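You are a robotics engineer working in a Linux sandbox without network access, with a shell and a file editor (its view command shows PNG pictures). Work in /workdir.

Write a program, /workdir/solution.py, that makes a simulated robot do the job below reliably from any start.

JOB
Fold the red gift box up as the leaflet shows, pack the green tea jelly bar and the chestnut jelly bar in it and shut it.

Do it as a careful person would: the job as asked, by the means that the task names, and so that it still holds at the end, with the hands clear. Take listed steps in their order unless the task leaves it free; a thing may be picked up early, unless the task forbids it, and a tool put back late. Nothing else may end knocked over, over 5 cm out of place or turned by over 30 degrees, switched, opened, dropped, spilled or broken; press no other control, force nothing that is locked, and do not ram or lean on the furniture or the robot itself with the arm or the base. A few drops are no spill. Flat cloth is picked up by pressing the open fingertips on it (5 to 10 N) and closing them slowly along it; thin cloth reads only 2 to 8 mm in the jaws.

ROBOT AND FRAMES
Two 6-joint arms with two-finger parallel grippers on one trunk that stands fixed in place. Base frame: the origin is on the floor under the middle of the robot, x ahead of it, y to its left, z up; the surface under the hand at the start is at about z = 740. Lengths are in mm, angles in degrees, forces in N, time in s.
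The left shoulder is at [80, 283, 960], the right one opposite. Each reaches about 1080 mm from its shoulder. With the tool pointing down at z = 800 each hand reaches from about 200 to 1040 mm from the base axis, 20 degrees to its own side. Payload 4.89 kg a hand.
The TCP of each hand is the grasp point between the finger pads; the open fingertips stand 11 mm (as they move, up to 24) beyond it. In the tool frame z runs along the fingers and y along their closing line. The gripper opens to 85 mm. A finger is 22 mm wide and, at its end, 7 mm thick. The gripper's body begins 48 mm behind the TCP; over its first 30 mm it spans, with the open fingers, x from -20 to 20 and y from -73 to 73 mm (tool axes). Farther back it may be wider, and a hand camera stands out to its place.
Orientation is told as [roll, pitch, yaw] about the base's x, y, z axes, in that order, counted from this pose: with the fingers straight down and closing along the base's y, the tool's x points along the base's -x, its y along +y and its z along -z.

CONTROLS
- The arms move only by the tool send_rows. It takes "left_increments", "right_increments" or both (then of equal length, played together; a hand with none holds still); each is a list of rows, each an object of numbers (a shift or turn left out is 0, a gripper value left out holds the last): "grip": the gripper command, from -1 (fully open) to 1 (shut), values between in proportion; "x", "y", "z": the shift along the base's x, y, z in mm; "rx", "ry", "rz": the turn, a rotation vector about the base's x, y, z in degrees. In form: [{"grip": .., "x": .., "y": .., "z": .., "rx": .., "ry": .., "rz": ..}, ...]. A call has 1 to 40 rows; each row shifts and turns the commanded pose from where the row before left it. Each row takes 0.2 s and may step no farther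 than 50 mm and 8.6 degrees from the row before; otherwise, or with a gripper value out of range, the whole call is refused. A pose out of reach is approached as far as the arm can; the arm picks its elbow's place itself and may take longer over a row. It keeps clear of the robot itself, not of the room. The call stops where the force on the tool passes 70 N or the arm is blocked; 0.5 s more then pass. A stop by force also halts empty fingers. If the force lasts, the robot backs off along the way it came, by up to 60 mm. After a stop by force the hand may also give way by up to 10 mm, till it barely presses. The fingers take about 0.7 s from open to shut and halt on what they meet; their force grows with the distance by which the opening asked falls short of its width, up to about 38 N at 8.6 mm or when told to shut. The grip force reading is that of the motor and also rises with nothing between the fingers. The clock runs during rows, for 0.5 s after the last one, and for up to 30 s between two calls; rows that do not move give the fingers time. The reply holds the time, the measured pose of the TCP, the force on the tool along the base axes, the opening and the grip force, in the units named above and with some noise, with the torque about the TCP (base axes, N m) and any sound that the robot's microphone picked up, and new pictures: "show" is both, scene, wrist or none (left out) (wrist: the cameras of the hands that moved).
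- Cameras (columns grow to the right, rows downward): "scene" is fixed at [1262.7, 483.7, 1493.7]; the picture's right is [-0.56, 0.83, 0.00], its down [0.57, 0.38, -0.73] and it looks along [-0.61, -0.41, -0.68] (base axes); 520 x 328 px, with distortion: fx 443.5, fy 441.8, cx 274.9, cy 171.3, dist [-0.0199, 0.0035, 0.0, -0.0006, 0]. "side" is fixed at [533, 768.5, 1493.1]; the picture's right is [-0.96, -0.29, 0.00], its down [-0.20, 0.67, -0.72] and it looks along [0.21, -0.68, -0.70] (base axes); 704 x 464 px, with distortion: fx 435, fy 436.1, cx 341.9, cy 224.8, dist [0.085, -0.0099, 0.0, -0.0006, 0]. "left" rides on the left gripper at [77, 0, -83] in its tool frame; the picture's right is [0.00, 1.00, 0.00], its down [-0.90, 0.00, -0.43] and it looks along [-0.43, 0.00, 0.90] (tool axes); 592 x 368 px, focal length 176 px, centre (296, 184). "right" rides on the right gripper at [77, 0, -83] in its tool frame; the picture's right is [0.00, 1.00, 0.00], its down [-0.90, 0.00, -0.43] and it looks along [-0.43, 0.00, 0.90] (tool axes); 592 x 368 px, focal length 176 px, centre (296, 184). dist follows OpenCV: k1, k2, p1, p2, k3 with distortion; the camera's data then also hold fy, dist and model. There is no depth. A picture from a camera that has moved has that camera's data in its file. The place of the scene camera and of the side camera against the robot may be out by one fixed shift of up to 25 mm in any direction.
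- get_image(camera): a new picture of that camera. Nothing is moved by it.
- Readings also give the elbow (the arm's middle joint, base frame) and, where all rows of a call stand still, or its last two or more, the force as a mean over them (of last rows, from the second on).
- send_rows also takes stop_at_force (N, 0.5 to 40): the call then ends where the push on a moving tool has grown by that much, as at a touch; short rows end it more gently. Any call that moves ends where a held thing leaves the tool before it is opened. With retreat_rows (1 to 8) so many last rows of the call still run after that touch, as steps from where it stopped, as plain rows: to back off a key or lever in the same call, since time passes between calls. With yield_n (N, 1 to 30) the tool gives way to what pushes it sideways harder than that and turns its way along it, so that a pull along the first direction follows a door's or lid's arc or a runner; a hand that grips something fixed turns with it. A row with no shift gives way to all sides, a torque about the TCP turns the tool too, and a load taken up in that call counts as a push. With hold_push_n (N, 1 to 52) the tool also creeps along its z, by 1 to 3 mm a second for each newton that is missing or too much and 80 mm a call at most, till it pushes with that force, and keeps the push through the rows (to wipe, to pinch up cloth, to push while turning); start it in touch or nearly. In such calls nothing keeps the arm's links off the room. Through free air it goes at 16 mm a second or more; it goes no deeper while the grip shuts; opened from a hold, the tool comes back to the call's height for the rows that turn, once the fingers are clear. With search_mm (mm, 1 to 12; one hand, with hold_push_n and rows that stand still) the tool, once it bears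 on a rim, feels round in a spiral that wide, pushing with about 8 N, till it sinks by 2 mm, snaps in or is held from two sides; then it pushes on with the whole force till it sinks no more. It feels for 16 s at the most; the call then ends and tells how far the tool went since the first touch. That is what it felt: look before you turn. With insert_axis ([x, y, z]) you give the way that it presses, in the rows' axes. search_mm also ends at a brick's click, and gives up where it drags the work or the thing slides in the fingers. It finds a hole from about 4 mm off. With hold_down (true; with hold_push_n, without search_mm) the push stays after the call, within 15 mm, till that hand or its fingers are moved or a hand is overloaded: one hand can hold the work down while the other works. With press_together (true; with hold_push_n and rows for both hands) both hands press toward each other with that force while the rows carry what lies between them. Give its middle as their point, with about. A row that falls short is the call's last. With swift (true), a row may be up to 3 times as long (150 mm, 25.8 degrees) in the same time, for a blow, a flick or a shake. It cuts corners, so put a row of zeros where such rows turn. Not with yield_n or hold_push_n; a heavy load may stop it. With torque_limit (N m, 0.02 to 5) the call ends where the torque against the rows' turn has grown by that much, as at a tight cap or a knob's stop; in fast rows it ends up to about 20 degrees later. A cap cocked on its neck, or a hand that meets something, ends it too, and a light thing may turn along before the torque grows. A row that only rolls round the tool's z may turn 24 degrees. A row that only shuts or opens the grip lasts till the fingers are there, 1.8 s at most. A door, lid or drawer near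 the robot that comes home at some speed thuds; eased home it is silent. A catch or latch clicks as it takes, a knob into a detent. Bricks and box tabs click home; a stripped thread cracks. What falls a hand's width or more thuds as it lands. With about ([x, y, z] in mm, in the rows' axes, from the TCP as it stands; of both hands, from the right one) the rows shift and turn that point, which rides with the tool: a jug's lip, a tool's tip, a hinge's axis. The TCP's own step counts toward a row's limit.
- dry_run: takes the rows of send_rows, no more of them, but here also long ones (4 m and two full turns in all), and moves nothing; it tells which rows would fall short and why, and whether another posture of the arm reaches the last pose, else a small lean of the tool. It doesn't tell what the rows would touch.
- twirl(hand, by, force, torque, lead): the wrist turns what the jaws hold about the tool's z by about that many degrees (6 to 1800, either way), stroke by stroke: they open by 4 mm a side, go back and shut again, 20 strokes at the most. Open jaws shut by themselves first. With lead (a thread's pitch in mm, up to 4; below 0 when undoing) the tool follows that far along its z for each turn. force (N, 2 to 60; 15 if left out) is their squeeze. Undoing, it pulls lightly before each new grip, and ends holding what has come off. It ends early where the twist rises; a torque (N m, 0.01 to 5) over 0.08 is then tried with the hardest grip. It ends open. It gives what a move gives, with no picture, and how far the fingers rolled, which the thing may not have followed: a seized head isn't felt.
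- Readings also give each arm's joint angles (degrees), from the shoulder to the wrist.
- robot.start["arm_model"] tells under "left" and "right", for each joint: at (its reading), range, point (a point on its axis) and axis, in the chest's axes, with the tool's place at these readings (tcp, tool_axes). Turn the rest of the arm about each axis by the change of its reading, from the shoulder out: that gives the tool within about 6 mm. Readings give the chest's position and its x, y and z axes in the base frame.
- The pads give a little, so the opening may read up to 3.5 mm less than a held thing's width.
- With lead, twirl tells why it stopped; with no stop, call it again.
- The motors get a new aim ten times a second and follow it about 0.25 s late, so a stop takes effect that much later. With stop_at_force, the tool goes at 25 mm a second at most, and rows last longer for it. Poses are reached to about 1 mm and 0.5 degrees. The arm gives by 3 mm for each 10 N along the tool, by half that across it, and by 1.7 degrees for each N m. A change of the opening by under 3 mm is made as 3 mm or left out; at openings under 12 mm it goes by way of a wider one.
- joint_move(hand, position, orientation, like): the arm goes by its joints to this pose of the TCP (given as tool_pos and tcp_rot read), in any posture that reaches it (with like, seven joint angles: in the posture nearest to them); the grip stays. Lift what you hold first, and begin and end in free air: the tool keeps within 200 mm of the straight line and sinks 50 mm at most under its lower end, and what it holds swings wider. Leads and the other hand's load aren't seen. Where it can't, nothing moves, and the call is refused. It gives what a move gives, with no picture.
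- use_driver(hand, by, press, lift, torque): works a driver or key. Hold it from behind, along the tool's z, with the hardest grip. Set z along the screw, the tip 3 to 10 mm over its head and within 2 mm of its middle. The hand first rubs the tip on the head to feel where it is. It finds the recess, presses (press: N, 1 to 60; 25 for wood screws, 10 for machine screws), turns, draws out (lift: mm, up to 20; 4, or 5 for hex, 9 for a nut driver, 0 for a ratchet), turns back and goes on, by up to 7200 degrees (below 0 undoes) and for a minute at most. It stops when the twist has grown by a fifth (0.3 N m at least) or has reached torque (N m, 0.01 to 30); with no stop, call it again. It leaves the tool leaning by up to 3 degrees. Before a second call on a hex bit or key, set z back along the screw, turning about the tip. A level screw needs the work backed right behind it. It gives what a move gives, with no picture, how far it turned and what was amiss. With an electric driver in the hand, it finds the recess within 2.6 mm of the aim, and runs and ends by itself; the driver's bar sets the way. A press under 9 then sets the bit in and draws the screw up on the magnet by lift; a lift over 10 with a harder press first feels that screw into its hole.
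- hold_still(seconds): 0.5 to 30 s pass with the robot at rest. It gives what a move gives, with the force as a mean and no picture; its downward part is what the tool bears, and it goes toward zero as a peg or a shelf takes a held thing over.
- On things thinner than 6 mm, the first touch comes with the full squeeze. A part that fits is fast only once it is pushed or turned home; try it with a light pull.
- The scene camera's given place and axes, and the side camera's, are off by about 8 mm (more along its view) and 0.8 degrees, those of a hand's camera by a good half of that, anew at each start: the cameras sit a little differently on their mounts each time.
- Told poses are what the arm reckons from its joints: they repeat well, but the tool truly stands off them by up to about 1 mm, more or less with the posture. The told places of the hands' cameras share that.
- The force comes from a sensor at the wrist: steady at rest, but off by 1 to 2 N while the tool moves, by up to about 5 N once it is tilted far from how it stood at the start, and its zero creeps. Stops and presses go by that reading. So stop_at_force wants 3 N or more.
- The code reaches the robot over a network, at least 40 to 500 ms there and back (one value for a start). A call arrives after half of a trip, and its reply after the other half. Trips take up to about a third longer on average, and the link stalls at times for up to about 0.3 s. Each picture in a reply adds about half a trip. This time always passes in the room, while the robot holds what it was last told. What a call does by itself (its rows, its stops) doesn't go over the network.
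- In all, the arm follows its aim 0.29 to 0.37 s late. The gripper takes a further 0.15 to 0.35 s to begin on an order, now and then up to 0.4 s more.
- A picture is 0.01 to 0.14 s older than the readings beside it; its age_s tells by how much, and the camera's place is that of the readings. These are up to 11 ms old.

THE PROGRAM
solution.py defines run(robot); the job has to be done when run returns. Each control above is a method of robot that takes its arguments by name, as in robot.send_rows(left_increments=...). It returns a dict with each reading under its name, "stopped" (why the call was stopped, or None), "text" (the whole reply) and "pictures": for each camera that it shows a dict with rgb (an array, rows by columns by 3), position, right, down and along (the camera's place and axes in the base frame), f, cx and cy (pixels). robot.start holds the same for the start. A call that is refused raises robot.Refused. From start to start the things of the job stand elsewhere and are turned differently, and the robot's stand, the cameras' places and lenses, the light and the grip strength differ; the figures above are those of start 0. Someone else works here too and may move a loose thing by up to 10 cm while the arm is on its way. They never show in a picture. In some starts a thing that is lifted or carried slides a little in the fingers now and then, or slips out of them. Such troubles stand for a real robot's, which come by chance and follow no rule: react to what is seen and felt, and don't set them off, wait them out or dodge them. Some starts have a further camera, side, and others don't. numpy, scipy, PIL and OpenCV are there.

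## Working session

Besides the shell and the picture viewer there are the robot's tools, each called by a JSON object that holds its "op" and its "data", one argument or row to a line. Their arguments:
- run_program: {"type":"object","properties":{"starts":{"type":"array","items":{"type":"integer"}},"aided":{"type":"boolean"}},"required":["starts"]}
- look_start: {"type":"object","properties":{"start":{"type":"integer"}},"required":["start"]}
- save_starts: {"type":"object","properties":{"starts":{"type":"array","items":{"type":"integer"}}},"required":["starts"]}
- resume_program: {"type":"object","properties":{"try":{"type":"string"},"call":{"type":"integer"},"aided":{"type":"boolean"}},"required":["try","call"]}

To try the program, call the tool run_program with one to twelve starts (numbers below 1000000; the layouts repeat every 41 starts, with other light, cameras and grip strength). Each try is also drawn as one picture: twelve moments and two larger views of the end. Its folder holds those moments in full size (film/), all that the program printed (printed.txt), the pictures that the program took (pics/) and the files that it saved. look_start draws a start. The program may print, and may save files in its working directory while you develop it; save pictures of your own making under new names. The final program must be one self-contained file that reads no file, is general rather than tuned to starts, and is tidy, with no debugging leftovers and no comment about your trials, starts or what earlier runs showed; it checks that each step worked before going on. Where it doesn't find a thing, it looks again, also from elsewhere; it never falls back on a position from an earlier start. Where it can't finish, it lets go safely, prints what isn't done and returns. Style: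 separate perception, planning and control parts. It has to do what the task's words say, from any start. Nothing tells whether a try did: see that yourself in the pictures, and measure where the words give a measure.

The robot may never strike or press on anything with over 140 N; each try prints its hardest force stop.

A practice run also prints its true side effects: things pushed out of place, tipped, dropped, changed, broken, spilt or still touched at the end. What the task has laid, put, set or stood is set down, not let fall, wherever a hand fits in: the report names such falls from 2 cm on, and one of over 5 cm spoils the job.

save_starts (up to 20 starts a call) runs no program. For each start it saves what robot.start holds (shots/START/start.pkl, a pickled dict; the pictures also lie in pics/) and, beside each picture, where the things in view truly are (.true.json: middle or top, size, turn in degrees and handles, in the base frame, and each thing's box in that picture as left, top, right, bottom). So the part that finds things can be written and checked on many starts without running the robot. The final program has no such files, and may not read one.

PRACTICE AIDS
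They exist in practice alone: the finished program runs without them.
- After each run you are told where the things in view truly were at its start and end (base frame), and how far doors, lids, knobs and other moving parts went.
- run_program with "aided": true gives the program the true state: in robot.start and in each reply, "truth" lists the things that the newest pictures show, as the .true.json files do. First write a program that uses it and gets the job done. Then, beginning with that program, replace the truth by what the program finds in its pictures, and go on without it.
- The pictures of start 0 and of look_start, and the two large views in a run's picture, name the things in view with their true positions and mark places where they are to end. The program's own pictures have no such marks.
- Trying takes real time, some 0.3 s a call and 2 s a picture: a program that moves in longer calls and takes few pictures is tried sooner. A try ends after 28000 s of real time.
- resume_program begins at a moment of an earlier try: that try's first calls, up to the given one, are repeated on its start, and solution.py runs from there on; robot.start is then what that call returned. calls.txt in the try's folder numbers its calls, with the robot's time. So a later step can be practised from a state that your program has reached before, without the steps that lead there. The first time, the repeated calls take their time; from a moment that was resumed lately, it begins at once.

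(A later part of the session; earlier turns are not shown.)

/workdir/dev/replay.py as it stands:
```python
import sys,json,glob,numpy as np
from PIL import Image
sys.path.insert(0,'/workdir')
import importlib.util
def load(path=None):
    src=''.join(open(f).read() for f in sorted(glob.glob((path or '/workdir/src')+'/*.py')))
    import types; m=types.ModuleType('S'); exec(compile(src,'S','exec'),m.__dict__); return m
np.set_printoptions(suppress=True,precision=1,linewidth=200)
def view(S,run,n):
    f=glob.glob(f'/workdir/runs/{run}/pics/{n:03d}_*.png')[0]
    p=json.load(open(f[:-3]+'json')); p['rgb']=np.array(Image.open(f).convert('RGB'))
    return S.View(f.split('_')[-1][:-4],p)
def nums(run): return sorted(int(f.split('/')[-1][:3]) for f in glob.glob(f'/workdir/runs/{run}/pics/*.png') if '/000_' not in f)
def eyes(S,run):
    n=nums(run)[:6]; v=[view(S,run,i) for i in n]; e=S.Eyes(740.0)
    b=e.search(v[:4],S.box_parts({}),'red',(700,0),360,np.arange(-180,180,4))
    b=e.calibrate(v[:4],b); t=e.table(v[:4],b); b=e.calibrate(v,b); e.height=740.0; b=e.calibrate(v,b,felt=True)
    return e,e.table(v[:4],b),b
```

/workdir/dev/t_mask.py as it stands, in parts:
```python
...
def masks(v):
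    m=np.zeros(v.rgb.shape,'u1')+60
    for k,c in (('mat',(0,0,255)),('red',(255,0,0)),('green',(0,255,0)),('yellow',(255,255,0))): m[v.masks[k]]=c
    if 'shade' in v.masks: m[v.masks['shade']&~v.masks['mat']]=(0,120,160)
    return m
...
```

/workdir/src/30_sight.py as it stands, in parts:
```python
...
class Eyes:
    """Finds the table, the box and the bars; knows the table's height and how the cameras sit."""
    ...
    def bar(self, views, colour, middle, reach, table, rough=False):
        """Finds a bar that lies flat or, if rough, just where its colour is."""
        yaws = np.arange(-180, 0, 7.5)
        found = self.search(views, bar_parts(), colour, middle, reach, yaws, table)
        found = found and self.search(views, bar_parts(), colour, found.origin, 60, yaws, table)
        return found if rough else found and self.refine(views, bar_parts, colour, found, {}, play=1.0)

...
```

View /tmp/a.png

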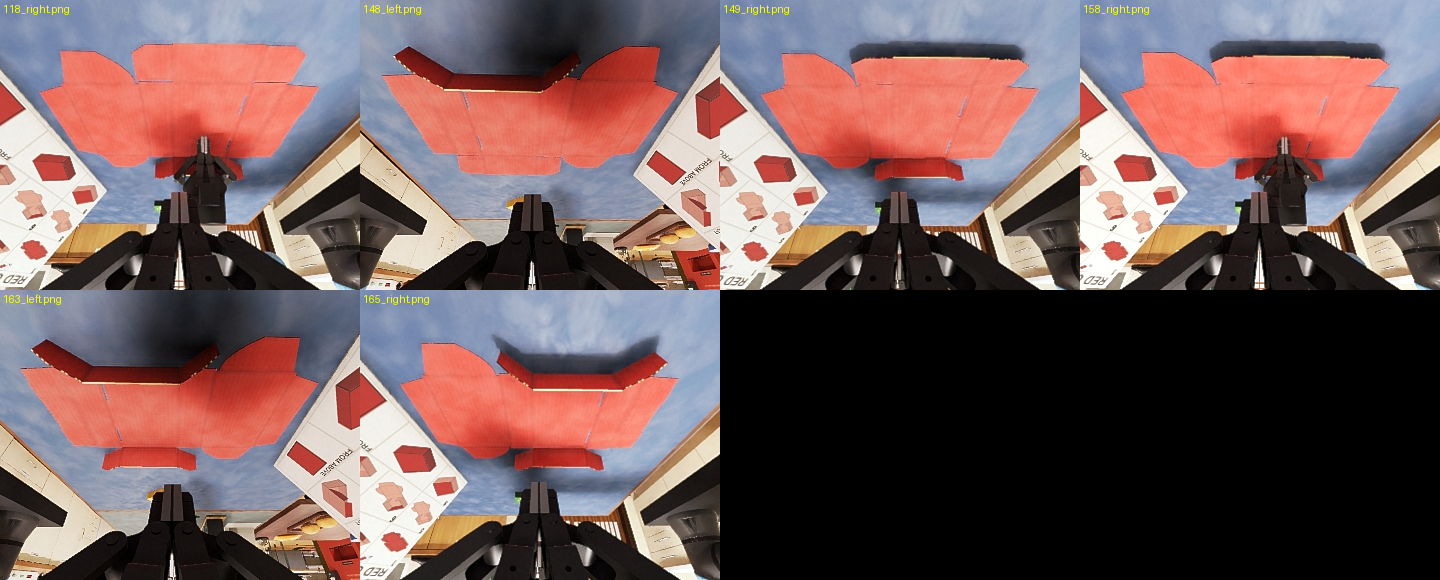

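```bash
cd /workdir; cat src/*.py > solution.py; python3 -m py_compile solution.py; awk 'length>120' solution.py; python3 -m pyflakes solution.py 2>&1 | head; cp solution.py dev/solution_090.py; rm -rf dev/src_090; cp -r src dev/src_090
```

```text
python3.13: No module named pyflakes
```

{"op": "run_program", "data": {
  "starts": [3020,3021,3022,3023,3024,3025,3026,3027,3028,3029]
}}

```text
start 3020: the program ran to its end; ended at 633 s after 336 calls; force stops 0; side effects: none; picture: runs/090_start3020/film.png
truly, at the start (base frame, mm): red gift box middle [787.0, -135.0, 741.0], turned 92.0 degrees; green tea jelly bar middle [666.0, 162.0, 751.0], turned -159.0 degrees; red gift box inside top [786.0, -135.0, 742.0], turned 92.0 degrees; chestnut jelly bar middle [983.0, -407.0, 751.0], turned 154.0 degrees; red gift box right lid wing middle [602.0, -35.0, 741.0], turned to 0.0 degrees (shut 90.0, open 0.0); red gift box right back ear middle [692.0, -22.0, 741.0], turned to 0.0 degrees (shut 90.0, open 0.0); red gift box left lid wing middle [610.0, -250.0, 741.0], turned to 0.0 degrees (shut 90.0, open 0.0); red gift box left back ear middle [702.0, -255.0, 741.0], turned to 0.0 degrees (shut 90.0, open 0.0); red gift box lid flap middle [527.0, -146.0, 741.0], turned to -0.0 degrees (shut 90.0, open 0.0); red gift box lid middle [609.0, -142.0, 741.0], turned to 0.0 degrees (shut 90.0, open 0.0); red gift box right side middle [782.0, -18.0, 741.0], turned to -0.0 degrees (shut 90.0, open 0.0); red gift box back wall middle [696.0, -139.0, 741.0], turned to -0.0 degrees (shut 90.0, open 0.0); red gift box left side middle [792.0, -252.0, 741.0], turned to -0.0 degrees (shut 90.0, open 0.0); red gift box right front ear middle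 [874.0, -15.0, 741.0], turned to -0.0 degrees (shut 90.0, open 0.0); red gift box left front ear middle [883.0, -248.0, 741.0], turned to -0.0 degrees (shut 90.0, open 0.0)
truly, at the end (base frame, mm): red gift box middle [545.0, 1.0, 741.0], turned -92.0 degrees; green tea jelly bar middle [551.0, 39.0, 753.0], turned -92.0 degrees; red gift box inside top [546.0, 1.0, 742.0], turned -92.0 degrees; chestnut jelly bar middle [545.0, -34.0, 753.0], turned 88.0 degrees; red gift box left back ear middle [609.0, 62.0, 767.0], turned to 89.9 degrees (shut 90.0, open 0.0); red gift box right back ear middle [605.0, -65.0, 767.0], turned to 89.9 degrees (shut 90.0, open 0.0); red gift box left lid wing middle [550.0, 89.0, 773.0], turned to 88.0 degrees (shut 90.0, open 0.0); red gift box right lid wing middle [544.0, -88.0, 773.0], turned to 88.0 degrees (shut 90.0, open 0.0); red gift box left side middle [548.0, 92.0, 767.0], turned to 89.3 degrees (shut 90.0, open 0.0)
truly, parts that move: red gift box right lid wing turns from 90 (shut) to 0 (open) degrees: 0 at the start, 0 to 90.3 on the way, 88 at the end; red gift box right back ear turns from 90 (shut) to 0 (open) degrees: 0 at the start, -32.9 to 90.1 on the way, 89.9 at the end; red gift box left lid wing turns from 90 (shut) to 0 (open) degrees: 0 at the start, 0 to 88 on the way, 88 at the end; red gift box left back ear turns from 90 (shut) to 0 (open) degrees: 0 at the start, -31.7 to 90.1 on the way, 89.9 at the end; red gift box lid flap turns from 90 (shut) to 0 (open) degrees: -0 at the start, -0 to 105.9 on the way, 87.4 at the end; red gift box lid turns from 90 (shut) to 0 (open) degrees: 0 at the start, -1.3 to 92.5 on the way, 92.5 at the end; red gift box right side turns from 90 (shut) to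 0 (open) degrees: -0 at the start, -0 to 89.3 on the way, 89.3 at the end; red gift box back wall turns from 90 (shut) to 0 (open) degrees: -0 at the start, -0.3 to 90.5 on the way, 88 at the end
The box is folded, both bars are in it and the lid is shut.

start 3021: the program ran to its end; ended at 539 s after 293 calls; force stops 0; side effects: none; picture: runs/090_start3021/film.png
truly, at the start (base frame, mm): red gift box middle [723.0, -34.0, 741.0], turned -27.0 degrees; green tea jelly bar middle [669.0, 282.0, 751.0], turned -103.0 degrees; red gift box inside top [724.0, -33.0, 742.0], turned -27.0 degrees; chestnut jelly bar middle [890.0, -278.0, 751.0], turned -5.0 degrees; red gift box inner wall middle [656.0, -165.0, 741.0], turned to -0.0 degrees (shut 90.0, open 0.0); red gift box wall top middle [669.0, -140.0, 741.0], turned to -0.0 degrees (shut 90.0, open 0.0); red gift box right front ear middle [785.0, -169.0, 741.0], turned to -0.0 degrees (shut 90.0, open 0.0); red gift box front wall middle [682.0, -115.0, 741.0], turned to -0.0 degrees (shut 90.0, open 0.0); red gift box left back ear middle [661.0, 99.0, 741.0], turned to 0.0 degrees (shut 90.0, open 0.0); red gift box left lid wing middle [711.0, 176.0, 741.0], turned to 0.0 degrees (shut 90.0, open 0.0); red gift box left side middle [619.0, 20.0, 741.0], turned to -0.0 degrees (shut 90.0, open 0.0); red gift box right side middle [828.0, -88.0, 741.0], turned to -0.0 degrees (shut 90.0, open 0.0); red gift box left front ear middle [578.0, -62.0, 741.0], turned to -0.0 degrees (shut 90.0, open 0.0); red gift box lid middle [805.0, 124.0, 741.0], turned to 0.0 degrees (shut 90.0, open 0.0); red gift box back wall middle [765.0, 47.0, 741.0], turned to -0.0 degrees (shut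 90.0, open 0.0); red gift box lid flap middle [843.0, 198.0, 741.0], turned to -0.0 degrees (shut 90.0, open 0.0)
truly, at the end (base frame, mm): red gift box middle [565.0, -2.0, 741.0], turned -88.0 degrees; green tea jelly bar middle [562.0, 33.0, 753.0], turned -88.0 degrees; red gift box inside top [566.0, -1.0, 742.0], turned -88.0 degrees; chestnut jelly bar middle [568.0, -37.0, 753.0], turned -88.0 degrees; red gift box right back ear middle [630.0, -63.0, 767.0], turned to 89.6 degrees (shut 90.0, open 0.0); red gift box left back ear middle [625.0, 64.0, 767.0], turned to 89.6 degrees (shut 90.0, open 0.0); red gift box right lid wing middle [571.0, -90.0, 772.0], turned to 88.0 degrees (shut 90.0, open 0.0); red gift box left lid wing middle [564.0, 87.0, 772.0], turned to 88.0 degrees (shut 90.0, open 0.0); red gift box right side middle [568.0, -93.0, 767.0], turned to 89.3 degrees (shut 90.0, open 0.0); red gift box left side middle [561.0, 90.0, 767.0], turned to 89.3 degrees (shut 90.0, open 0.0); red gift box lid middle [570.0, -1.0, 792.0], turned to 92.9 degrees (shut 90.0, open 0.0); red gift box back wall middle [630.0, 1.0, 767.0], turned to 87.7 degrees (shut 90.0, open 0.0); red gift box right front ear middle [505.0, -66.0, 767.0], turned to 89.6 degrees (shut 90.0, open 0.0)
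truly, parts that move: red gift box inner wall turns from 90 (shut) to 0 (open) degrees: -0 at the start, -0 to 124.7 on the way, 93.2 at the end; red gift box wall top turns from 90 (shut) to 0 (open) degrees: -0 at the start, -0 to 87.7 on the way, 86 at the end; red gift box right front ear turns from 90 (shut) to 0 (open) degrees: -0 at the start, -32.4 to 168.5 on the way, 89.6 at the end; red gift box front wall turns from 90 (shut) to 0 (open) degrees: -0 at the start, -0.1 to 90.5 on the way, 89.5 at the end; red gift box left back ear turns from 90 (shut) to 0 (open) degrees: 0 at the start, -34 to 90.1 on the way, 89.6 at the end; red gift box left lid wing turns from 90 (shut) to 0 (open) degrees: 0 at the start, 0 to 88 on the way, 88 at the end; red gift box left side turns from 90 (shut) to 0 (open) degrees: -0 at the start, -0 to 89.3 on the way, 89.3 at the end; red gift box right side turns from 90 (shut) to 0 (open) degrees: -0 at the start, -0 to 89.7 on the way, 89.3 at the end
The box is folded, both bars are in it and the lid is shut.

start 3022: the program ran to its end; ended at 240 s after 120 calls; force stops 0; side effects: none; picture: runs/090_start3022/film.png
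truly, at the start (base frame, mm): red gift box middle [605.0, -62.0, 741.0], turned -99.0 degrees; green tea jelly bar middle [733.0, 216.0, 751.0], turned 154.0 degrees; red gift box inside top [606.0, -63.0, 742.0], turned -99.0 degrees; chestnut jelly bar middle [668.0, -427.0, 751.0], turned -31.0 degrees; red gift box left side middle [623.0, 53.0, 741.0], turned to -0.0 degrees (shut 90.0, open 0.0); red gift box left front ear middle [532.0, 67.0, 741.0], turned to -0.0 degrees (shut 90.0, open 0.0); red gift box left back ear middle [712.0, 39.0, 741.0], turned to 0.0 degrees (shut 90.0, open 0.0); red gift box front wall middle [515.0, -49.0, 741.0], turned to -0.0 degrees (shut 90.0, open 0.0); red gift box right side middle [587.0, -178.0, 741.0], turned to -0.0 degrees (shut 90.0, open 0.0); red gift box wall top middle [487.0, -44.0, 741.0], turned to -0.0 degrees (shut 90.0, open 0.0); red gift box right back ear middle [676.0, -191.0, 741.0], turned to 0.0 degrees (shut 90.0, open 0.0); red gift box left lid wing middle [800.0, 16.0, 741.0], turned to 0.0 degrees (shut 90.0, open 0.0); red gift box inner wall middle [460.0, -40.0, 741.0], turned to -0.0 degrees (shut 90.0, open 0.0); red gift box back wall middle [695.0, -76.0, 741.0], turned to -0.0 degrees (shut 90.0, open 0.0); red gift box right front ear middle [497.0, -164.0, 741.0], turned to -0.0 degrees (shut 90.0, open 0.0); red gift box right lid wing middle [768.0, -196.0, 741.0], turned to 0.0 degrees (shut 90.0, open 0.0)
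truly, at the end (base frame, mm): red gift box middle [605.0, -62.0, 741.0], turned -99.0 degrees; green tea jelly bar middle [733.0, 216.0, 751.0], turned 154.0 degrees; red gift box inside top [606.0, -63.0, 742.0], turned -99.0 degrees; chestnut jelly bar middle [668.0, -427.0, 751.0], turned -31.0 degrees; red gift box right back ear middle [676.0, -191.0, 741.0], turned to 0.0 degrees (shut 90.0, open 0.0); red gift box right lid wing middle [768.0, -196.0, 741.0], turned to -0.0 degrees (shut 90.0, open 0.0); red gift box right side middle [587.0, -178.0, 741.0], turned to 0.0 degrees (shut 90.0, open 0.0); red gift box back wall middle [695.0, -76.0, 741.0], turned to 0.0 degrees (shut 90.0, open 0.0); red gift box lid middle [781.0, -89.0, 741.0], turned to -0.0 degrees (shut 90.0, open 0.0); red gift box left side middle [623.0, 53.0, 741.0], turned to 0.0 degrees (shut 90.0, open 0.0); red gift box left back ear middle [712.0, 39.0, 741.0], turned to 0.0 degrees (shut 90.0, open 0.0); red gift box right front ear middle [497.0, -164.0, 741.0], turned to -0.0 degrees (shut 90.0, open 0.0); red gift box left front ear middle [532.0, 67.0, 741.0], turned to -0.0 degrees (shut 90.0, open 0.0); red gift box lid flap middle [863.0, -102.0, 741.0], turned to 0.0 degrees (shut 90.0, open 0.0)
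truly, parts that move: red gift box left side turns from 90 (shut) to 0 (open) degrees: -0 at the start, -0 to -0 on the way, 0 at the end; red gift box left front ear turns from 90 (shut) to 0 (open) degrees: -0 at the start, -0 to -0 on the way, -0 at the end; red gift box left back ear turns from 90 (shut) to 0 (open) degrees: 0 at the start, 0 to 0 on the way, 0 at the end; red gift box front wall turns from 90 (shut) to 0 (open) degrees: -0 at the start, -0 to -0 on the way, -0 at the end; red gift box right side turns from 90 (shut) to 0 (open) degrees: -0 at the start, -0 to -0 on the way, 0 at the end; red gift box wall top turns from 90 (shut) to 0 (open) degrees: -0 at the start, -0 to -0 on the way, -0 at the end; red gift box right back ear turns from 90 (shut) to 0 (open) degrees: 0 at the start, 0 to 0 on the way, 0 at the end; red gift box left lid wing turns from 90 (shut) to 0 (open) degrees: 0 at the start, 0 to 0 on the way, -0 at the end
Backing off: the green tea jelly bar is not where it was
Backing off: the green tea jelly bar is not where it was
Backing off: the green tea jelly bar is not where it was
Backing off: the green tea jelly bar is not where it was
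Backing off: the green tea jelly bar is not where it was
Backing off: the green tea jelly bar is not where it was
Backing off: the green tea jelly bar is not where it was
Backing off: the green tea jelly bar is not where it was
Backing off: the green tea jelly bar is not where it was
Backing off: the green tea jelly bar is not where it was
Backing off: the green tea jelly bar is not where it was
Backing off: the green tea jelly bar is not where it was
Could not lay the blank square to the robot: it did not work in several tries.
Not done: lay the blank square to the robot; fold the left side up; fold the right side up; fold the left ears in; fold the right ears in; fold the front wall over and lock its tabs; crease the left wing; crease the right wing; crease the flap; fold the back wall up; see that the tabs have held; pack the green tea jelly bar; pack the chestnut jelly bar; shut the lid.

start 3023: the program ran to its end; ended at 690 s after 328 calls; force stops 0; side effects: none; picture: runs/090_start3023/film.png
truly, at the start (base frame, mm): red gift box middle [746.0, 4.0, 741.0], turned 47.0 degrees; green tea jelly bar middle [758.0, 301.0, 751.0], turned 62.0 degrees; red gift box inside top [745.0, 5.0, 742.0], turned 47.0 degrees; chestnut jelly bar middle [713.0, -286.0, 751.0], turned 172.0 degrees; red gift box right lid wing middle [685.0, 205.0, 741.0], turned to 0.0 degrees (shut 90.0, open 0.0); red gift box right back ear middle [758.0, 151.0, 741.0], turned to 0.0 degrees (shut 90.0, open 0.0); red gift box left front ear middle [734.0, -144.0, 741.0], turned to -0.0 degrees (shut 90.0, open 0.0); red gift box lid middle [615.0, 124.0, 741.0], turned to 0.0 degrees (shut 90.0, open 0.0); red gift box lid flap middle [554.0, 180.0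, 741.0], turned to -0.0 degrees (shut 90.0, open 0.0); red gift box left side middle [667.0, -82.0, 741.0], turned to -0.0 degrees (shut 90.0, open 0.0); red gift box right side middle [825.0, 90.0, 741.0], turned to -0.0 degrees (shut 90.0, open 0.0); red gift box back wall middle [679.0, 65.0, 741.0], turned to -0.0 degrees (shut 90.0, open 0.0); red gift box left back ear middle [601.0, -21.0, 741.0], turned to 0.0 degrees (shut 90.0, open 0.0); red gift box wall top middle [834.0, -77.0, 741.0], turned to -0.0 degrees (shut 90.0, open 0.0); red gift box front wall middle [813.0, -57.0, 741.0], turned to -0.0 degrees (shut 90.0, open 0.0); red gift box inner wall middle [854.0, -95.0, 741.0], turned to -0.0 degrees (shut 90.0, open 0.0)
truly, at the end (base frame, mm): red gift box middle [562.0, -1.0, 741.0], turned -92.0 degrees; green tea jelly bar middle [564.0, 34.0, 753.0], turned 88.0 degrees; red gift box inside top [563.0, -1.0, 742.0], turned -92.0 degrees; chestnut jelly bar middle [567.0, -37.0, 753.0], turned 88.0 degrees; red gift box left lid wing middle [567.0, 88.0, 773.0], turned to 87.9 degrees (shut 90.0, open 0.0); red gift box right lid wing middle [560.0, -89.0, 773.0], turned to 87.9 degrees (shut 90.0, open 0.0); red gift box right back ear middle [622.0, -66.0, 767.0], turned to 90.0 degrees (shut 90.0, open 0.0); red gift box left back ear middle [627.0, 61.0, 767.0], turned to 90.0 degrees (shut 90.0, open 0.0); red gift box left side middle [566.0, 91.0, 767.0], turned to 89.2 degrees (shut 90.0, open 0.0); red gift box right side middle [559.0, -92.0, 767.0], turned to 89.2 degrees (shut 90.0, open 0.0); red gift box lid middle [567.0, -1.0, 793.0], turned to 91.7 degrees (shut 90.0, open 0.0); red gift box back wall middle [627.0, -3.0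, 767.0], turned to 88.0 degrees (shut 90.0, open 0.0); red gift box left front ear middle [502.0, 64.0, 767.0], turned to 89.6 degrees (shut 90.0, open 0.0); red gift box right front ear middle [497.0, -60.0, 767.0], turned to 89.6 degrees (shut 90.0, open 0.0); red gift box wall top middle [499.0, 2.0, 793.0], turned to 86.7 degrees (shut 90.0, open 0.0)
truly, parts that move: red gift box right lid wing turns from 90 (shut) to 0 (open) degrees: 0 at the start, 0 to 89.7 on the way, 87.9 at the end; red gift box right back ear turns from 90 (shut) to 0 (open) degrees: 0 at the start, -35.2 to 90.1 on the way, 90 at the end; red gift box left front ear turns from 90 (shut) to 0 (open) degrees: -0 at the start, -32.3 to 139.7 on the way, 89.6 at the end; red gift box lid turns from 90 (shut) to 0 (open) degrees: 0 at the start, -1.5 to 91.7 on the way, 91.7 at the end; red gift box lid flap turns from 90 (shut) to 0 (open) degrees: -0 at the start, -0 to 107.6 on the way, 88.1 at the end; red gift box left side turns from 90 (shut) to 0 (open) degrees: -0 at the start, -0 to 89.2 on the way, 89.2 at the end; red gift box right side turns from 90 (shut) to 0 (open) degrees: -0 at the start, -0 to 89.6 on the way, 89.2 at the end; red gift box back wall turns from 90 (shut) to 0 (open) degrees: -0 at the start, -0.5 to 90.5 on the way, 88 at the end
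The box is folded, both bars are in it and the lid is shut.

start 3024: the program ran to its end; ended at 632 s after 329 calls; force stops 0; side effects: none; picture: runs/090_start3024/film.png
truly, at the start (base frame, mm): red gift box middle [682.0, 48.0, 741.0], turned 47.0 degrees; green tea jelly bar middle [771.0, 240.0, 751.0], turned 146.0 degrees; red gift box inside top [681.0, 49.0, 742.0], turned 47.0 degrees; chestnut jelly bar middle [747.0, -274.0, 751.0], turned 178.0 degrees; red gift box right back ear middle [696.0, 195.0, 741.0], turned to 0.0 degrees (shut 90.0, open 0.0); red gift box right lid wing middle [623.0, 250.0, 741.0], turned to 0.0 degrees (shut 90.0, open 0.0); red gift box right side middle [762.0, 134.0, 741.0], turned to -0.0 degrees (shut 90.0, open 0.0); red gift box back wall middle [616.0, 110.0, 741.0], turned to -0.0 degrees (shut 90.0, open 0.0); red gift box lid middle [552.0, 169.0, 741.0], turned to 0.0 degrees (shut 90.0, open 0.0); red gift box lid flap middle [491.0, 226.0, 741.0], turned to -0.0 degrees (shut 90.0, open 0.0); red gift box right front ear middle [828.0, 71.0, 741.0], turned to -0.0 degrees (shut 90.0, open 0.0); red gift box left side middle [602.0, -37.0, 741.0], turned to -0.0 degrees (shut 90.0, open 0.0); red gift box left front ear middle [669.0, -100.0, 741.0], turned to -0.0 degrees (shut 90.0, open 0.0); red gift box front wall middle [748.0, -14.0, 741.0], turned to -0.0 degrees (shut 90.0, open 0.0); red gift box left lid wing middle [476.0, 93.0, 741.0], turned to 0.0 degrees (shut 90.0, open 0.0); red gift box left back ear middle [536.0, 24.0, 741.0], turned to 0.0 degrees (shut 90.0, open 0.0)
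truly, at the end (base frame, mm): red gift box middle [563.0, -4.0, 741.0], turned -92.0 degrees; green tea jelly bar middle [565.0, 35.0, 753.0], turned -91.0 degrees; red gift box inside top [564.0, -4.0, 742.0], turned -92.0 degrees; chestnut jelly bar middle [562.0, -38.0, 753.0], turned 88.0 degrees; red gift box right lid wing middle [563.0, -92.0, 773.0], turned to 88.0 degrees (shut 90.0, open 0.0); red gift box left lid wing middle [567.0, 85.0, 773.0], turned to 88.0 degrees (shut 90.0, open 0.0); red gift box right side middle [561.0, -95.0, 767.0], turned to 89.2 degrees (shut 90.0, open 0.0); red gift box left side middle [566.0, 88.0, 767.0], turned to 89.2 degrees (shut 90.0, open 0.0); red gift box right back ear middle [623.0, -69.0, 767.0], turned to 90.2 degrees (shut 90.0, open 0.0); red gift box left back ear middle [627.0, 58.0, 767.0], turned to 90.2 degrees (shut 90.0, open 0.0); red gift box lid middle [568.0, -4.0, 793.0], turned to 92.0 degrees (shut 90.0, open 0.0); red gift box right front ear middle [499.0, -64.0, 767.0], turned to 89.6 degrees (shut 90.0, open 0.0); red gift box left front ear middle [502.0, 60.0, 767.0], turned to 89.6 degrees (shut 90.0, open 0.0); red gift box wall top middle [501.0, -2.0, 793.0], turned to 86.8 degrees (shut 90.0, open 0.0); red gift box back wall middle [629.0, -5.0, 767.0], turned to 88.2 degrees (shut 90.0, open 0.0); red gift box lid flap middle [507.0, -2.0, 771.0], turned to 87.9 degrees (shut 90.0, open 0.0)
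truly, parts that move: red gift box right back ear turns from 90 (shut) to 0 (open) degrees: 0 at the start, -34.5 to 90.2 on the way, 90.2 at the end; red gift box right lid wing turns from 90 (shut) to 0 (open) degrees: 0 at the start, 0 to 90.2 on the way, 88 at the end; red gift box right side turns from 90 (shut) to 0 (open) degrees: -0 at the start, -0 to 90.6 on the way, 89.2 at the end; red gift box back wall turns from 90 (shut) to 0 (open) degrees: -0 at the start, -0.6 to 90.5 on the way, 88.2 at the end; red gift box lid turns from 90 (shut) to 0 (open) degrees: 0 at the start, -1.3 to 92 on the way, 92 at the end; red gift box lid flap turns from 90 (shut) to 0 (open) degrees: -0 at the start, -0 to 109.5 on the way, 87.9 at the end; red gift box right front ear turns from 90 (shut) to 0 (open) degrees: -0 at the start, -32.5 to 140.4 on the way, 89.6 at the end; red gift box left side turns from 90 (shut) to 0 (open) degrees: -0 at the start, -0 to 89.2 on the way, 89.2 at the end
The box is folded, both bars are in it and the lid is shut.

start 3025: the program ran to its end; ended at 591 s after 321 calls; force stops 0; side effects: none; picture: runs/090_start3025/film.png
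truly, at the start (base frame, mm): red gift box middle [761.0, -65.0, 741.0], turned 69.0 degrees; green tea jelly bar middle [937.0, 262.0, 751.0], turned 170.0 degrees; red gift box inside top [760.0, -65.0, 742.0], turned 69.0 degrees; chestnut jelly bar middle [771.0, -404.0, 751.0], turned 87.0 degrees; red gift box right lid wing middle [630.0, 99.0, 741.0], turned to 0.0 degrees (shut 90.0, open 0.0); red gift box right back ear middle [719.0, 76.0, 741.0], turned to 0.0 degrees (shut 90.0, open 0.0); red gift box right side middle [803.0, 44.0, 741.0], turned to -0.0 degrees (shut 90.0, open 0.0); red gift box left front ear middle [805.0, -207.0, 741.0], turned to -0.0 degrees (shut 90.0, open 0.0); red gift box left side middle [719.0, -175.0, 741.0], turned to -0.0 degrees (shut 90.0, open 0.0); red gift box left back ear middle [635.0, -142.0, 741.0], turned to 0.0 degrees (shut 90.0, open 0.0); red gift box lid middle [595.0, -2.0, 741.0], turned to 0.0 degrees (shut 90.0, open 0.0); red gift box back wall middle [676.0, -33.0, 741.0], turned to -0.0 degrees (shut 90.0, open 0.0); red gift box right front ear middle [888.0, 11.0, 741.0], turned to -0.0 degrees (shut 90.0, open 0.0); red gift box lid flap middle [518.0, 28.0, 741.0], turned to -0.0 degrees (shut 90.0, open 0.0); green plug middle [880.0, -636.0, 747.0], turned -90.0 degrees; red gift box left lid wing middle [554.0, -101.0, 741.0], turned to 0.0 degrees (shut 90.0, open 0.0)
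truly, at the end (base frame, mm): red gift box middle [565.0, -2.0, 741.0], turned -91.0 degrees; red gift box inside top [566.0, -2.0, 742.0], turned -91.0 degrees; chestnut jelly bar middle [564.0, -37.0, 753.0], turned 90.0 degrees; red gift box right back ear middle [627.0, -67.0, 767.0], turned to 89.6 degrees (shut 90.0, open 0.0); red gift box left back ear middle [628.0, 60.0, 767.0], turned to 89.6 degrees (shut 90.0, open 0.0); red gift box right lid wing middle [567.0, -91.0, 772.0], turned to 88.0 degrees (shut 90.0, open 0.0); red gift box left lid wing middle [569.0, 86.0, 772.0], turned to 88.0 degrees (shut 90.0, open 0.0); red gift box right side middle [564.0, -94.0, 767.0], turned to 89.3 degrees (shut 90.0, open 0.0); red gift box left side middle [566.0, 89.0, 767.0], turned to 89.3 degrees (shut 90.0, open 0.0); red gift box lid middle [571.0, -2.0, 792.0], turned to 93.1 degrees (shut 90.0, open 0.0); red gift box back wall middle [631.0, -3.0, 767.0], turned to 87.7 degrees (shut 90.0, open 0.0)
truly, parts that move: red gift box right lid wing turns from 90 (shut) to 0 (open) degrees: 0 at the start, 0 to 90 on the way, 88 at the end; red gift box right back ear turns from 90 (shut) to 0 (open) degrees: 0 at the start, -34.6 to 90.2 on the way, 89.6 at the end; red gift box right side turns from 90 (shut) to 0 (open) degrees: -0 at the start, -0 to 89.3 on the way, 89.3 at the end; red gift box left front ear turns from 90 (shut) to 0 (open) degrees: -0 at the start, -32.4 to 138.7 on the way, 89.6 at the end; red gift box left side turns from 90 (shut) to 0 (open) degrees: -0 at the start, -0 to 89.3 on the way, 89.3 at the end; red gift box left back ear turns from 90 (shut) to 0 (open) degrees: 0 at the start, -34.3 to 90.5 on the way, 89.6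 at the end; red gift box lid turns from 90 (shut) to 0 (open) degrees: 0 at the start, -1.3 to 93.1 on the way, 93.1 at the end; red gift box back wall turns from 90 (shut) to 0 (open) degrees: -0 at the start, -0.3 to 90.5 on the way, 87.7 at the end
The box is folded, both bars are in it and the lid is shut.

start 3026: the program ran to its end; ended at 587 s after 291 calls; force stops 0; side effects: none; picture: runs/090_start3026/film.png
truly, at the start (base frame, mm): red gift box middle [739.0, 4.0, 741.0], turned -80.0 degrees; green tea jelly bar middle [848.0, 332.0, 751.0], turned 82.0 degrees; red gift box inside top [740.0, 4.0, 742.0], turned -80.0 degrees; chestnut jelly bar middle [858.0, -227.0, 751.0], turned 82.0 degrees; red gift box right front ear middle [668.0, -126.0, 741.0], turned to -0.0 degrees (shut 90.0, open 0.0); red gift box right side middle [758.0, -112.0, 741.0], turned to -0.0 degrees (shut 90.0, open 0.0); red gift box inner wall middle [594.0, -20.0, 741.0], turned to -0.0 degrees (shut 90.0, open 0.0); red gift box wall top middle [621.0, -16.0, 741.0], turned to -0.0 degrees (shut 90.0, open 0.0); red gift box left front ear middle [629.0, 104.0, 741.0], turned to -0.0 degrees (shut 90.0, open 0.0); red gift box front wall middle [649.0, -11.0, 741.0], turned to -0.0 degrees (shut 90.0, open 0.0); red gift box right back ear middle [847.0, -96.0, 741.0], turned to 0.0 degrees (shut 90.0, open 0.0); red gift box left side middle [719.0, 119.0, 741.0], turned to -0.0 degrees (shut 90.0, open 0.0); red gift box left back ear middle [808.0, 134.0, 741.0], turned to 0.0 degrees (shut 90.0, open 0.0)
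truly, at the end (base frame, mm): red gift box middle [563.0, -2.0, 741.0], turned -92.0 degrees; green tea jelly bar middle [567.0, 35.0, 753.0], turned 88.0 degrees; red gift box inside top [565.0, -2.0, 742.0], turned -92.0 degrees; chestnut jelly bar middle [563.0, -36.0, 753.0], turned 88.0 degrees; red gift box right back ear middle [623.0, -68.0, 767.0], turned to 89.5 degrees (shut 90.0, open 0.0); red gift box left back ear middle [628.0, 59.0, 767.0], turned to 89.5 degrees (shut 90.0, open 0.0); red gift box left lid wing middle [569.0, 86.0, 773.0], turned to 88.0 degrees (shut 90.0, open 0.0); red gift box right lid wing middle [562.0, -90.0, 773.0], turned to 88.0 degrees (shut 90.0, open 0.0); red gift box left side middle [567.0, 90.0, 767.0], turned to 89.3 degrees (shut 90.0, open 0.0); red gift box right side middle [560.0, -93.0, 767.0], turned to 89.3 degrees (shut 90.0, open 0.0); red gift box lid middle [569.0, -2.0, 792.0], turned to 92.6 degrees (shut 90.0, open 0.0); red gift box back wall middle [629.0, -4.0, 767.0], turned to 88.0 degrees (shut 90.0, open 0.0)
truly, parts that move: red gift box right front ear turns from 90 (shut) to 0 (open) degrees: -0 at the start, -27.5 to 140.5 on the way, 89.6 at the end; red gift box right side turns from 90 (shut) to 0 (open) degrees: -0 at the start, -0 to 90.5 on the way, 89.3 at the end; red gift box inner wall turns from 90 (shut) to 0 (open) degrees: -0 at the start, -0 to 125 on the way, 92.9 at the end; red gift box wall top turns from 90 (shut) to 0 (open) degrees: -0 at the start, -0 to 88 on the way, 86.3 at the end; red gift box left front ear turns from 90 (shut) to 0 (open) degrees: -0 at the start, -30.5 to 138.4 on the way, 89.6 at the end; red gift box front wall turns from 90 (shut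) to 0 (open) degrees: -0 at the start, -0.1 to 90.5 on the way, 89.5 at the end; red gift box right back ear turns from 90 (shut) to 0 (open) degrees: 0 at the start, -27.4 to 90.1 on the way, 89.5 at the end; red gift box left side turns from 90 (shut) to 0 (open) degrees: -0 at the start, -0 to 89.3 on the way, 89.3 at the end
The box is folded, both bars are in it and the lid is shut.

start 3027: the program ran to its end; ended at 625 s after 287 calls; force stops 0; side effects: none; picture: runs/090_start3027/film.png
truly, at the start (base frame, mm): red gift box middle [768.0, 172.0, 741.0], turned -125.0 degrees; green tea jelly bar middle [861.0, 371.0, 751.0], turned 119.0 degrees; red gift box inside top [769.0, 171.0, 742.0], turned -125.0 degrees; chestnut jelly bar middle [855.0, -308.0, 751.0], turned 139.0 degrees; red gift box inner wall middle [648.0, 257.0, 741.0], turned to -0.0 degrees (shut 90.0, open 0.0); red gift box right side middle [701.0, 76.0, 741.0], turned to -0.0 degrees (shut 90.0, open 0.0); red gift box left front ear middle [761.0, 320.0, 741.0], turned to -0.0 degrees (shut 90.0, open 0.0); red gift box right back ear middle [775.0, 25.0, 741.0], turned to 0.0 degrees (shut 90.0, open 0.0); red gift box wall top middle [671.0, 241.0, 741.0], turned to -0.0 degrees (shut 90.0, open 0.0); red gift box front wall middle [694.0, 224.0, 741.0], turned to -0.0 degrees (shut 90.0, open 0.0); red gift box right front ear middle [626.0, 129.0, 741.0], turned to -0.0 degrees (shut 90.0, open 0.0); red gift box right lid wing middle [855.0, -20.0, 741.0], turned to 0.0 degrees (shut 90.0, open 0.0); red gift box left side middle [836.0, 268.0, 741.0], turned to -0.0 degrees (shut 90.0, open 0.0); red gift box back wall middle [843.0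, 120.0, 741.0], turned to -0.0 degrees (shut 90.0, open 0.0)
truly, at the end (base frame, mm): red gift box middle [545.0, 1.0, 741.0], turned -92.0 degrees; green tea jelly bar middle [549.0, 35.0, 753.0], turned 88.0 degrees; red gift box inside top [546.0, 1.0, 742.0], turned -92.0 degrees; chestnut jelly bar middle [545.0, -34.0, 753.0], turned 88.0 degrees; red gift box left back ear middle [609.0, 62.0, 767.0], turned to 89.6 degrees (shut 90.0, open 0.0); red gift box right back ear middle [605.0, -65.0, 767.0], turned to 89.6 degrees (shut 90.0, open 0.0); red gift box left lid wing middle [550.0, 89.0, 773.0], turned to 88.0 degrees (shut 90.0, open 0.0); red gift box right lid wing middle [544.0, -87.0, 773.0], turned to 88.0 degrees (shut 90.0, open 0.0); red gift box left side middle [548.0, 92.0, 767.0], turned to 89.3 degrees (shut 90.0, open 0.0)
truly, parts that move: red gift box inner wall turns from 90 (shut) to 0 (open) degrees: -0 at the start, -0 to 124.5 on the way, 93.2 at the end; red gift box right side turns from 90 (shut) to 0 (open) degrees: -0 at the start, -0 to 89.3 on the way, 89.3 at the end; red gift box left front ear turns from 90 (shut) to 0 (open) degrees: -0 at the start, -32 to 141.1 on the way, 89.6 at the end; red gift box right back ear turns from 90 (shut) to 0 (open) degrees: 0 at the start, -29.8 to 90.1 on the way, 89.6 at the end; red gift box wall top turns from 90 (shut) to 0 (open) degrees: -0 at the start, -0 to 87.7 on the way, 86 at the end; red gift box front wall turns from 90 (shut) to 0 (open) degrees: -0 at the start, -0.1 to 90.5 on the way, 89.5 at the end; red gift box right front ear turns from 90 (shut) to 0 (open) degrees: -0 at the start, -29.9 to 141.1 on the way, 89.6 at the end; red gift box right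 lid wing turns from 90 (shut) to 0 (open) degrees: 0 at the start, 0 to 89.6 on the way, 88 at the end
The box is folded, both bars are in it and the lid is shut.

start 3028: the program ran to its end; ended at 676 s after 320 calls; force stops 0; side effects: none; picture: runs/090_start3028/film.png
truly, at the start (base frame, mm): red gift box middle [788.0, -79.0, 741.0], turned 165.0 degrees; green tea jelly bar middle [681.0, 324.0, 751.0], turned 137.0 degrees; red gift box inside top [788.0, -80.0, 742.0], turned 165.0 degrees; chestnut jelly bar middle [727.0, -337.0, 753.0], turned 178.0 degrees; red gift box right front ear middle [699.0, 40.0, 741.0], turned to -0.0 degrees (shut 90.0, open 0.0); red gift box right lid wing middle [639.0, -226.0, 741.0], turned to 0.0 degrees (shut 90.0, open 0.0); red gift box inner wall middle [826.0, 64.0, 741.0], turned to -0.0 degrees (shut 90.0, open 0.0); red gift box wall top middle [819.0, 37.0, 741.0], turned to -0.0 degrees (shut 90.0, open 0.0); red gift box lid flap middle [722.0, -330.0, 741.0], turned to -0.0 degrees (shut 90.0, open 0.0); red gift box front wall middle [812.0, 9.0, 741.0], turned to -0.0 degrees (shut 90.0, open 0.0); red gift box right side middle [675.0, -49.0, 741.0], turned to -0.0 degrees (shut 90.0, open 0.0); red gift box right back ear middle [653.0, -136.0, 741.0], turned to 0.0 degrees (shut 90.0, open 0.0); red gift box lid middle [743.0, -250.0, 741.0], turned to -0.0 degrees (shut 90.0, open 0.0); red gift box back wall middle [765.0, -166.0, 741.0], turned to -0.0 degrees (shut 90.0, open 0.0); red gift box left lid wing middle [846.0, -281.0, 741.0], turned to 0.0 degrees (shut 90.0, open 0.0); red gift box left front ear middle [925.0, -20.0, 741.0], turned to -0.0 degrees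 (shut 90.0, open 0.0)
truly, at the end (base frame, mm): red gift box middle [562.0, -3.0, 741.0], turned -95.0 degrees; green tea jelly bar middle [568.0, 32.0, 753.0], turned 85.0 degrees; red gift box inside top [564.0, -3.0, 742.0], turned -95.0 degrees; chestnut jelly bar middle [560.0, -37.0, 753.0], turned 85.0 degrees; red gift box right back ear middle [619.0, -71.0, 767.0], turned to 90.0 degrees (shut 90.0, open 0.0); red gift box left back ear middle [630.0, 56.0, 767.0], turned to 90.0 degrees (shut 90.0, open 0.0); red gift box left lid wing middle [572.0, 85.0, 772.0], turned to 88.0 degrees (shut 90.0, open 0.0); red gift box left side middle [570.0, 88.0, 767.0], turned to 89.3 degrees (shut 90.0, open 0.0); red gift box right lid wing middle [558.0, -91.0, 772.0], turned to 88.0 degrees (shut 90.0, open 0.0); red gift box right side middle [555.0, -94.0, 767.0], turned to 89.3 degrees (shut 90.0, open 0.0); red gift box back wall middle [628.0, -8.0, 767.0], turned to 88.0 degrees (shut 90.0, open 0.0); red gift box lid middle [568.0, -3.0, 792.0], turned to 93.0 degrees (shut 90.0, open 0.0)
truly, parts that move: red gift box right front ear turns from 90 (shut) to 0 (open) degrees: -0 at the start, -32.2 to 140.8 on the way, 89.6 at the end; red gift box right lid wing turns from 90 (shut) to 0 (open) degrees: 0 at the start, 0 to 90.2 on the way, 88 at the end; red gift box inner wall turns from 90 (shut) to 0 (open) degrees: -0 at the start, -0 to 124.5 on the way, 92.9 at the end; red gift box wall top turns from 90 (shut) to 0 (open) degrees: -0 at the start, -0.6 to 88 on the way, 86.3 at the end; red gift box lid flap turns from 90 (shut) to 0 (open) degrees: -0 at the start, -0.1 to 107.9 on the way, 86.9 at the end; red gift box front wall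 turns from 90 (shut) to 0 (open) degrees: -0 at the start, -0.1 to 90.5 on the way, 89.5 at the end; red gift box right side turns from 90 (shut) to 0 (open) degrees: -0 at the start, -0 to 89.3 on the way, 89.3 at the end; red gift box right back ear turns from 90 (shut) to 0 (open) degrees: 0 at the start, -33.6 to 92.6 on the way, 90 at the end
The box is folded, both bars are in it and the lid is shut.

start 3029: the program ran to its end; ended at 530 s after 288 calls; force stops 0; side effects: none; picture: runs/090_start3029/film.png
truly, at the start (base frame, mm): red gift box middle [650.0, -123.0, 741.0], turned -18.0 degrees; green tea jelly bar middle [716.0, 309.0, 751.0], turned 46.0 degrees; red gift box inside top [651.0, -122.0, 742.0], turned -18.0 degrees; chestnut jelly bar middle [758.0, -353.0, 751.0], turned -42.0 degrees; red gift box inner wall middle [605.0, -263.0, 741.0], turned to -0.0 degrees (shut 90.0, open 0.0); red gift box wall top middle [614.0, -236.0, 741.0], turned to -0.0 degrees (shut 90.0, open 0.0); red gift box front wall middle [623.0, -209.0, 741.0], turned to -0.0 degrees (shut 90.0, open 0.0); red gift box left front ear middle [511.0, -174.0, 741.0], turned to -0.0 degrees (shut 90.0, open 0.0); red gift box right front ear middle [733.0, -246.0, 741.0], turned to -0.0 degrees (shut 90.0, open 0.0); red gift box left side middle [539.0, -87.0, 741.0], turned to -0.0 degrees (shut 90.0, open 0.0); red gift box left lid wing middle [604.0, 82.0, 741.0], turned to 0.0 degrees (shut 90.0, open 0.0); red gift box right side middle [762.0, -159.0, 741.0], turned to -0.0 degrees (shut 90.0, open 0.0); red gift box left back ear middle [567.0, -2.0, 741.0], turned to 0.0 degrees (shut 90.0, open 0.0); red gift box back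 wall middle [678.0, -37.0, 741.0], turned to -0.0 degrees (shut 90.0, open 0.0); red gift box lid flap middle [730.0, 125.0, 741.0], turned to -0.0 degrees (shut 90.0, open 0.0); red gift box lid middle [705.0, 46.0, 741.0], turned to 0.0 degrees (shut 90.0, open 0.0)
truly, at the end (base frame, mm): red gift box middle [564.0, -2.0, 741.0], turned -91.0 degrees; green tea jelly bar middle [567.0, 36.0, 753.0], turned 90.0 degrees; red gift box inside top [565.0, -2.0, 742.0], turned -91.0 degrees; chestnut jelly bar middle [565.0, -36.0, 753.0], turned -91.0 degrees; red gift box left lid wing middle [568.0, 86.0, 773.0], turned to 88.0 degrees (shut 90.0, open 0.0); red gift box right lid wing middle [564.0, -90.0, 773.0], turned to 88.0 degrees (shut 90.0, open 0.0); red gift box right back ear middle [625.0, -67.0, 767.0], turned to 89.6 degrees (shut 90.0, open 0.0); red gift box left back ear middle [627.0, 60.0, 767.0], turned to 89.6 degrees (shut 90.0, open 0.0); red gift box left side middle [566.0, 89.0, 767.0], turned to 89.3 degrees (shut 90.0, open 0.0); red gift box right side middle [562.0, -93.0, 767.0], turned to 89.3 degrees (shut 90.0, open 0.0); red gift box lid middle [569.0, -2.0, 793.0], turned to 92.6 degrees (shut 90.0, open 0.0); red gift box back wall middle [629.0, -3.0, 767.0], turned to 87.7 degrees (shut 90.0, open 0.0); red gift box left front ear middle [503.0, 62.0, 767.0], turned to 89.6 degrees (shut 90.0, open 0.0); red gift box right front ear middle [500.0, -62.0, 767.0], turned to 89.6 degrees (shut 90.0, open 0.0); red gift box wall top middle [501.0, 0.0, 793.0], turned to 85.9 degrees (shut 90.0, open 0.0); gift box leaflet middle [993.0, -161.0, 873.0], turned -97.0 degrees
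truly, parts that move: red gift box inner wall turns from 90 (shut) to 0 (open) degrees: -0 at the start, -0 to 124 on the way, 93.3 at the end; red gift box wall top turns from 90 (shut) to 0 (open) degrees: -0 at the start, -0 to 87.6 on the way, 85.9 at the end; red gift box front wall turns from 90 (shut) to 0 (open) degrees: -0 at the start, -0.1 to 90.5 on the way, 89.5 at the end; red gift box left front ear turns from 90 (shut) to 0 (open) degrees: -0 at the start, -32.5 to 138.6 on the way, 89.6 at the end; red gift box right front ear turns from 90 (shut) to 0 (open) degrees: -0 at the start, -32.6 to 140.2 on the way, 89.6 at the end; red gift box left side turns from 90 (shut) to 0 (open) degrees: -0 at the start, -0 to 89.3 on the way, 89.3 at the end; red gift box left lid wing turns from 90 (shut) to 0 (open) degrees: 0 at the start, 0 to 88 on the way, 88 at the end; red gift box right side turns from 90 (shut) to 0 (open) degrees: -0 at the start, -0 to 90 on the way, 89.3 at the end
The box is folded, both bars are in it and the lid is shut.
```

```bash
cd /workdir; cat > /tmp/t.py <<'EOF'
sys_path=__import__('sys').path; sys_path.insert(0,'/workdir/dev')
from replay import *
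import cv2
S=load(); O=load('/workdir/dev/src_089')
run='090_start3022'; N=nums(run); print(N[:14])
e,t,b=eyes(S,run); print(e.mounts); o=O.Eyes(740.0); o.mounts=e.mounts
for x in (e,o):
  def w(f0):
    def fit(*a):
        r=f0(*a); print('    fit',a[3],'->',r[0],round(r[1],2)); return r
    return fit
  x._fit=w(x._fit)
singles=[n for n in N[6:] if n-1 not in N and n+1 not in N][:3]
out=Image.new('RGB',(3*592,2*368))
for i,n in enumerate(singles):
    v=view(S,run,n); print(n,v.position)
    e.bar([v],'green',(733,216,740),130,t); o.bar([v],'green',(733,216,740),130)
    im=v.rgb.astype(np.uint8); m=(im*0.4).astype(np.uint8); m[v.masks['hand']]=(0,0,255); m[v.masks['mat']]=(90,90,90); m[v.masks['red']]=(255,0,0); m[v.masks['green']]=(0,255,0)
    out.paste(Image.fromarray(im),(i*592,0)); out.paste(Image.fromarray(m),(i*592,368))
out.save('/tmp/a.png')
EOF
python3 /tmp/t.py
```

```text
[3, 4, 7, 8, 11, 12, 20, 21, 25, 29, 30, 34, 36, 40]
{'left': array([0.6, 3.1, 1.6, 0.1, 0.3, 0. ]), 'right': array([ 4.6,  2. ,  5.9,  0.3, -0. ,  0.2])}
25 [766.4 287.6 922.3]
    fit [np.float64(733.0), np.float64(220.0), np.float64(739.9998351670123), -30.0] -> [732.6 216.  739.6 -26.2] 0.55
    fit [np.float64(733.0), np.float64(220.0), 740.0, -30.0] -> [732.6 216.  739.6 -26.2] 0.55
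34 [766.2 288.1 923.3]
    fit [np.float64(733.0), np.float64(220.0), np.float64(739.9998351670123), -30.0] -> [732.5 215.8 739.7 -26.1] 0.56
    fit [np.float64(733.0), np.float64(220.0), 740.0, -30.0] -> [732.5 215.8 739.7 -26.1] 0.56
36 [765.6 284.2 878.9]
    fit [np.float64(729.0), np.float64(216.0), np.float64(739.9998351670123), -30.0] -> [731.7 216.4 740.  -27.2] 0.29
    fit [np.float64(729.0), np.float64(216.0), 740.0, -30.0] -> [731.7 216.4 740.  -27.2] 0.29
```

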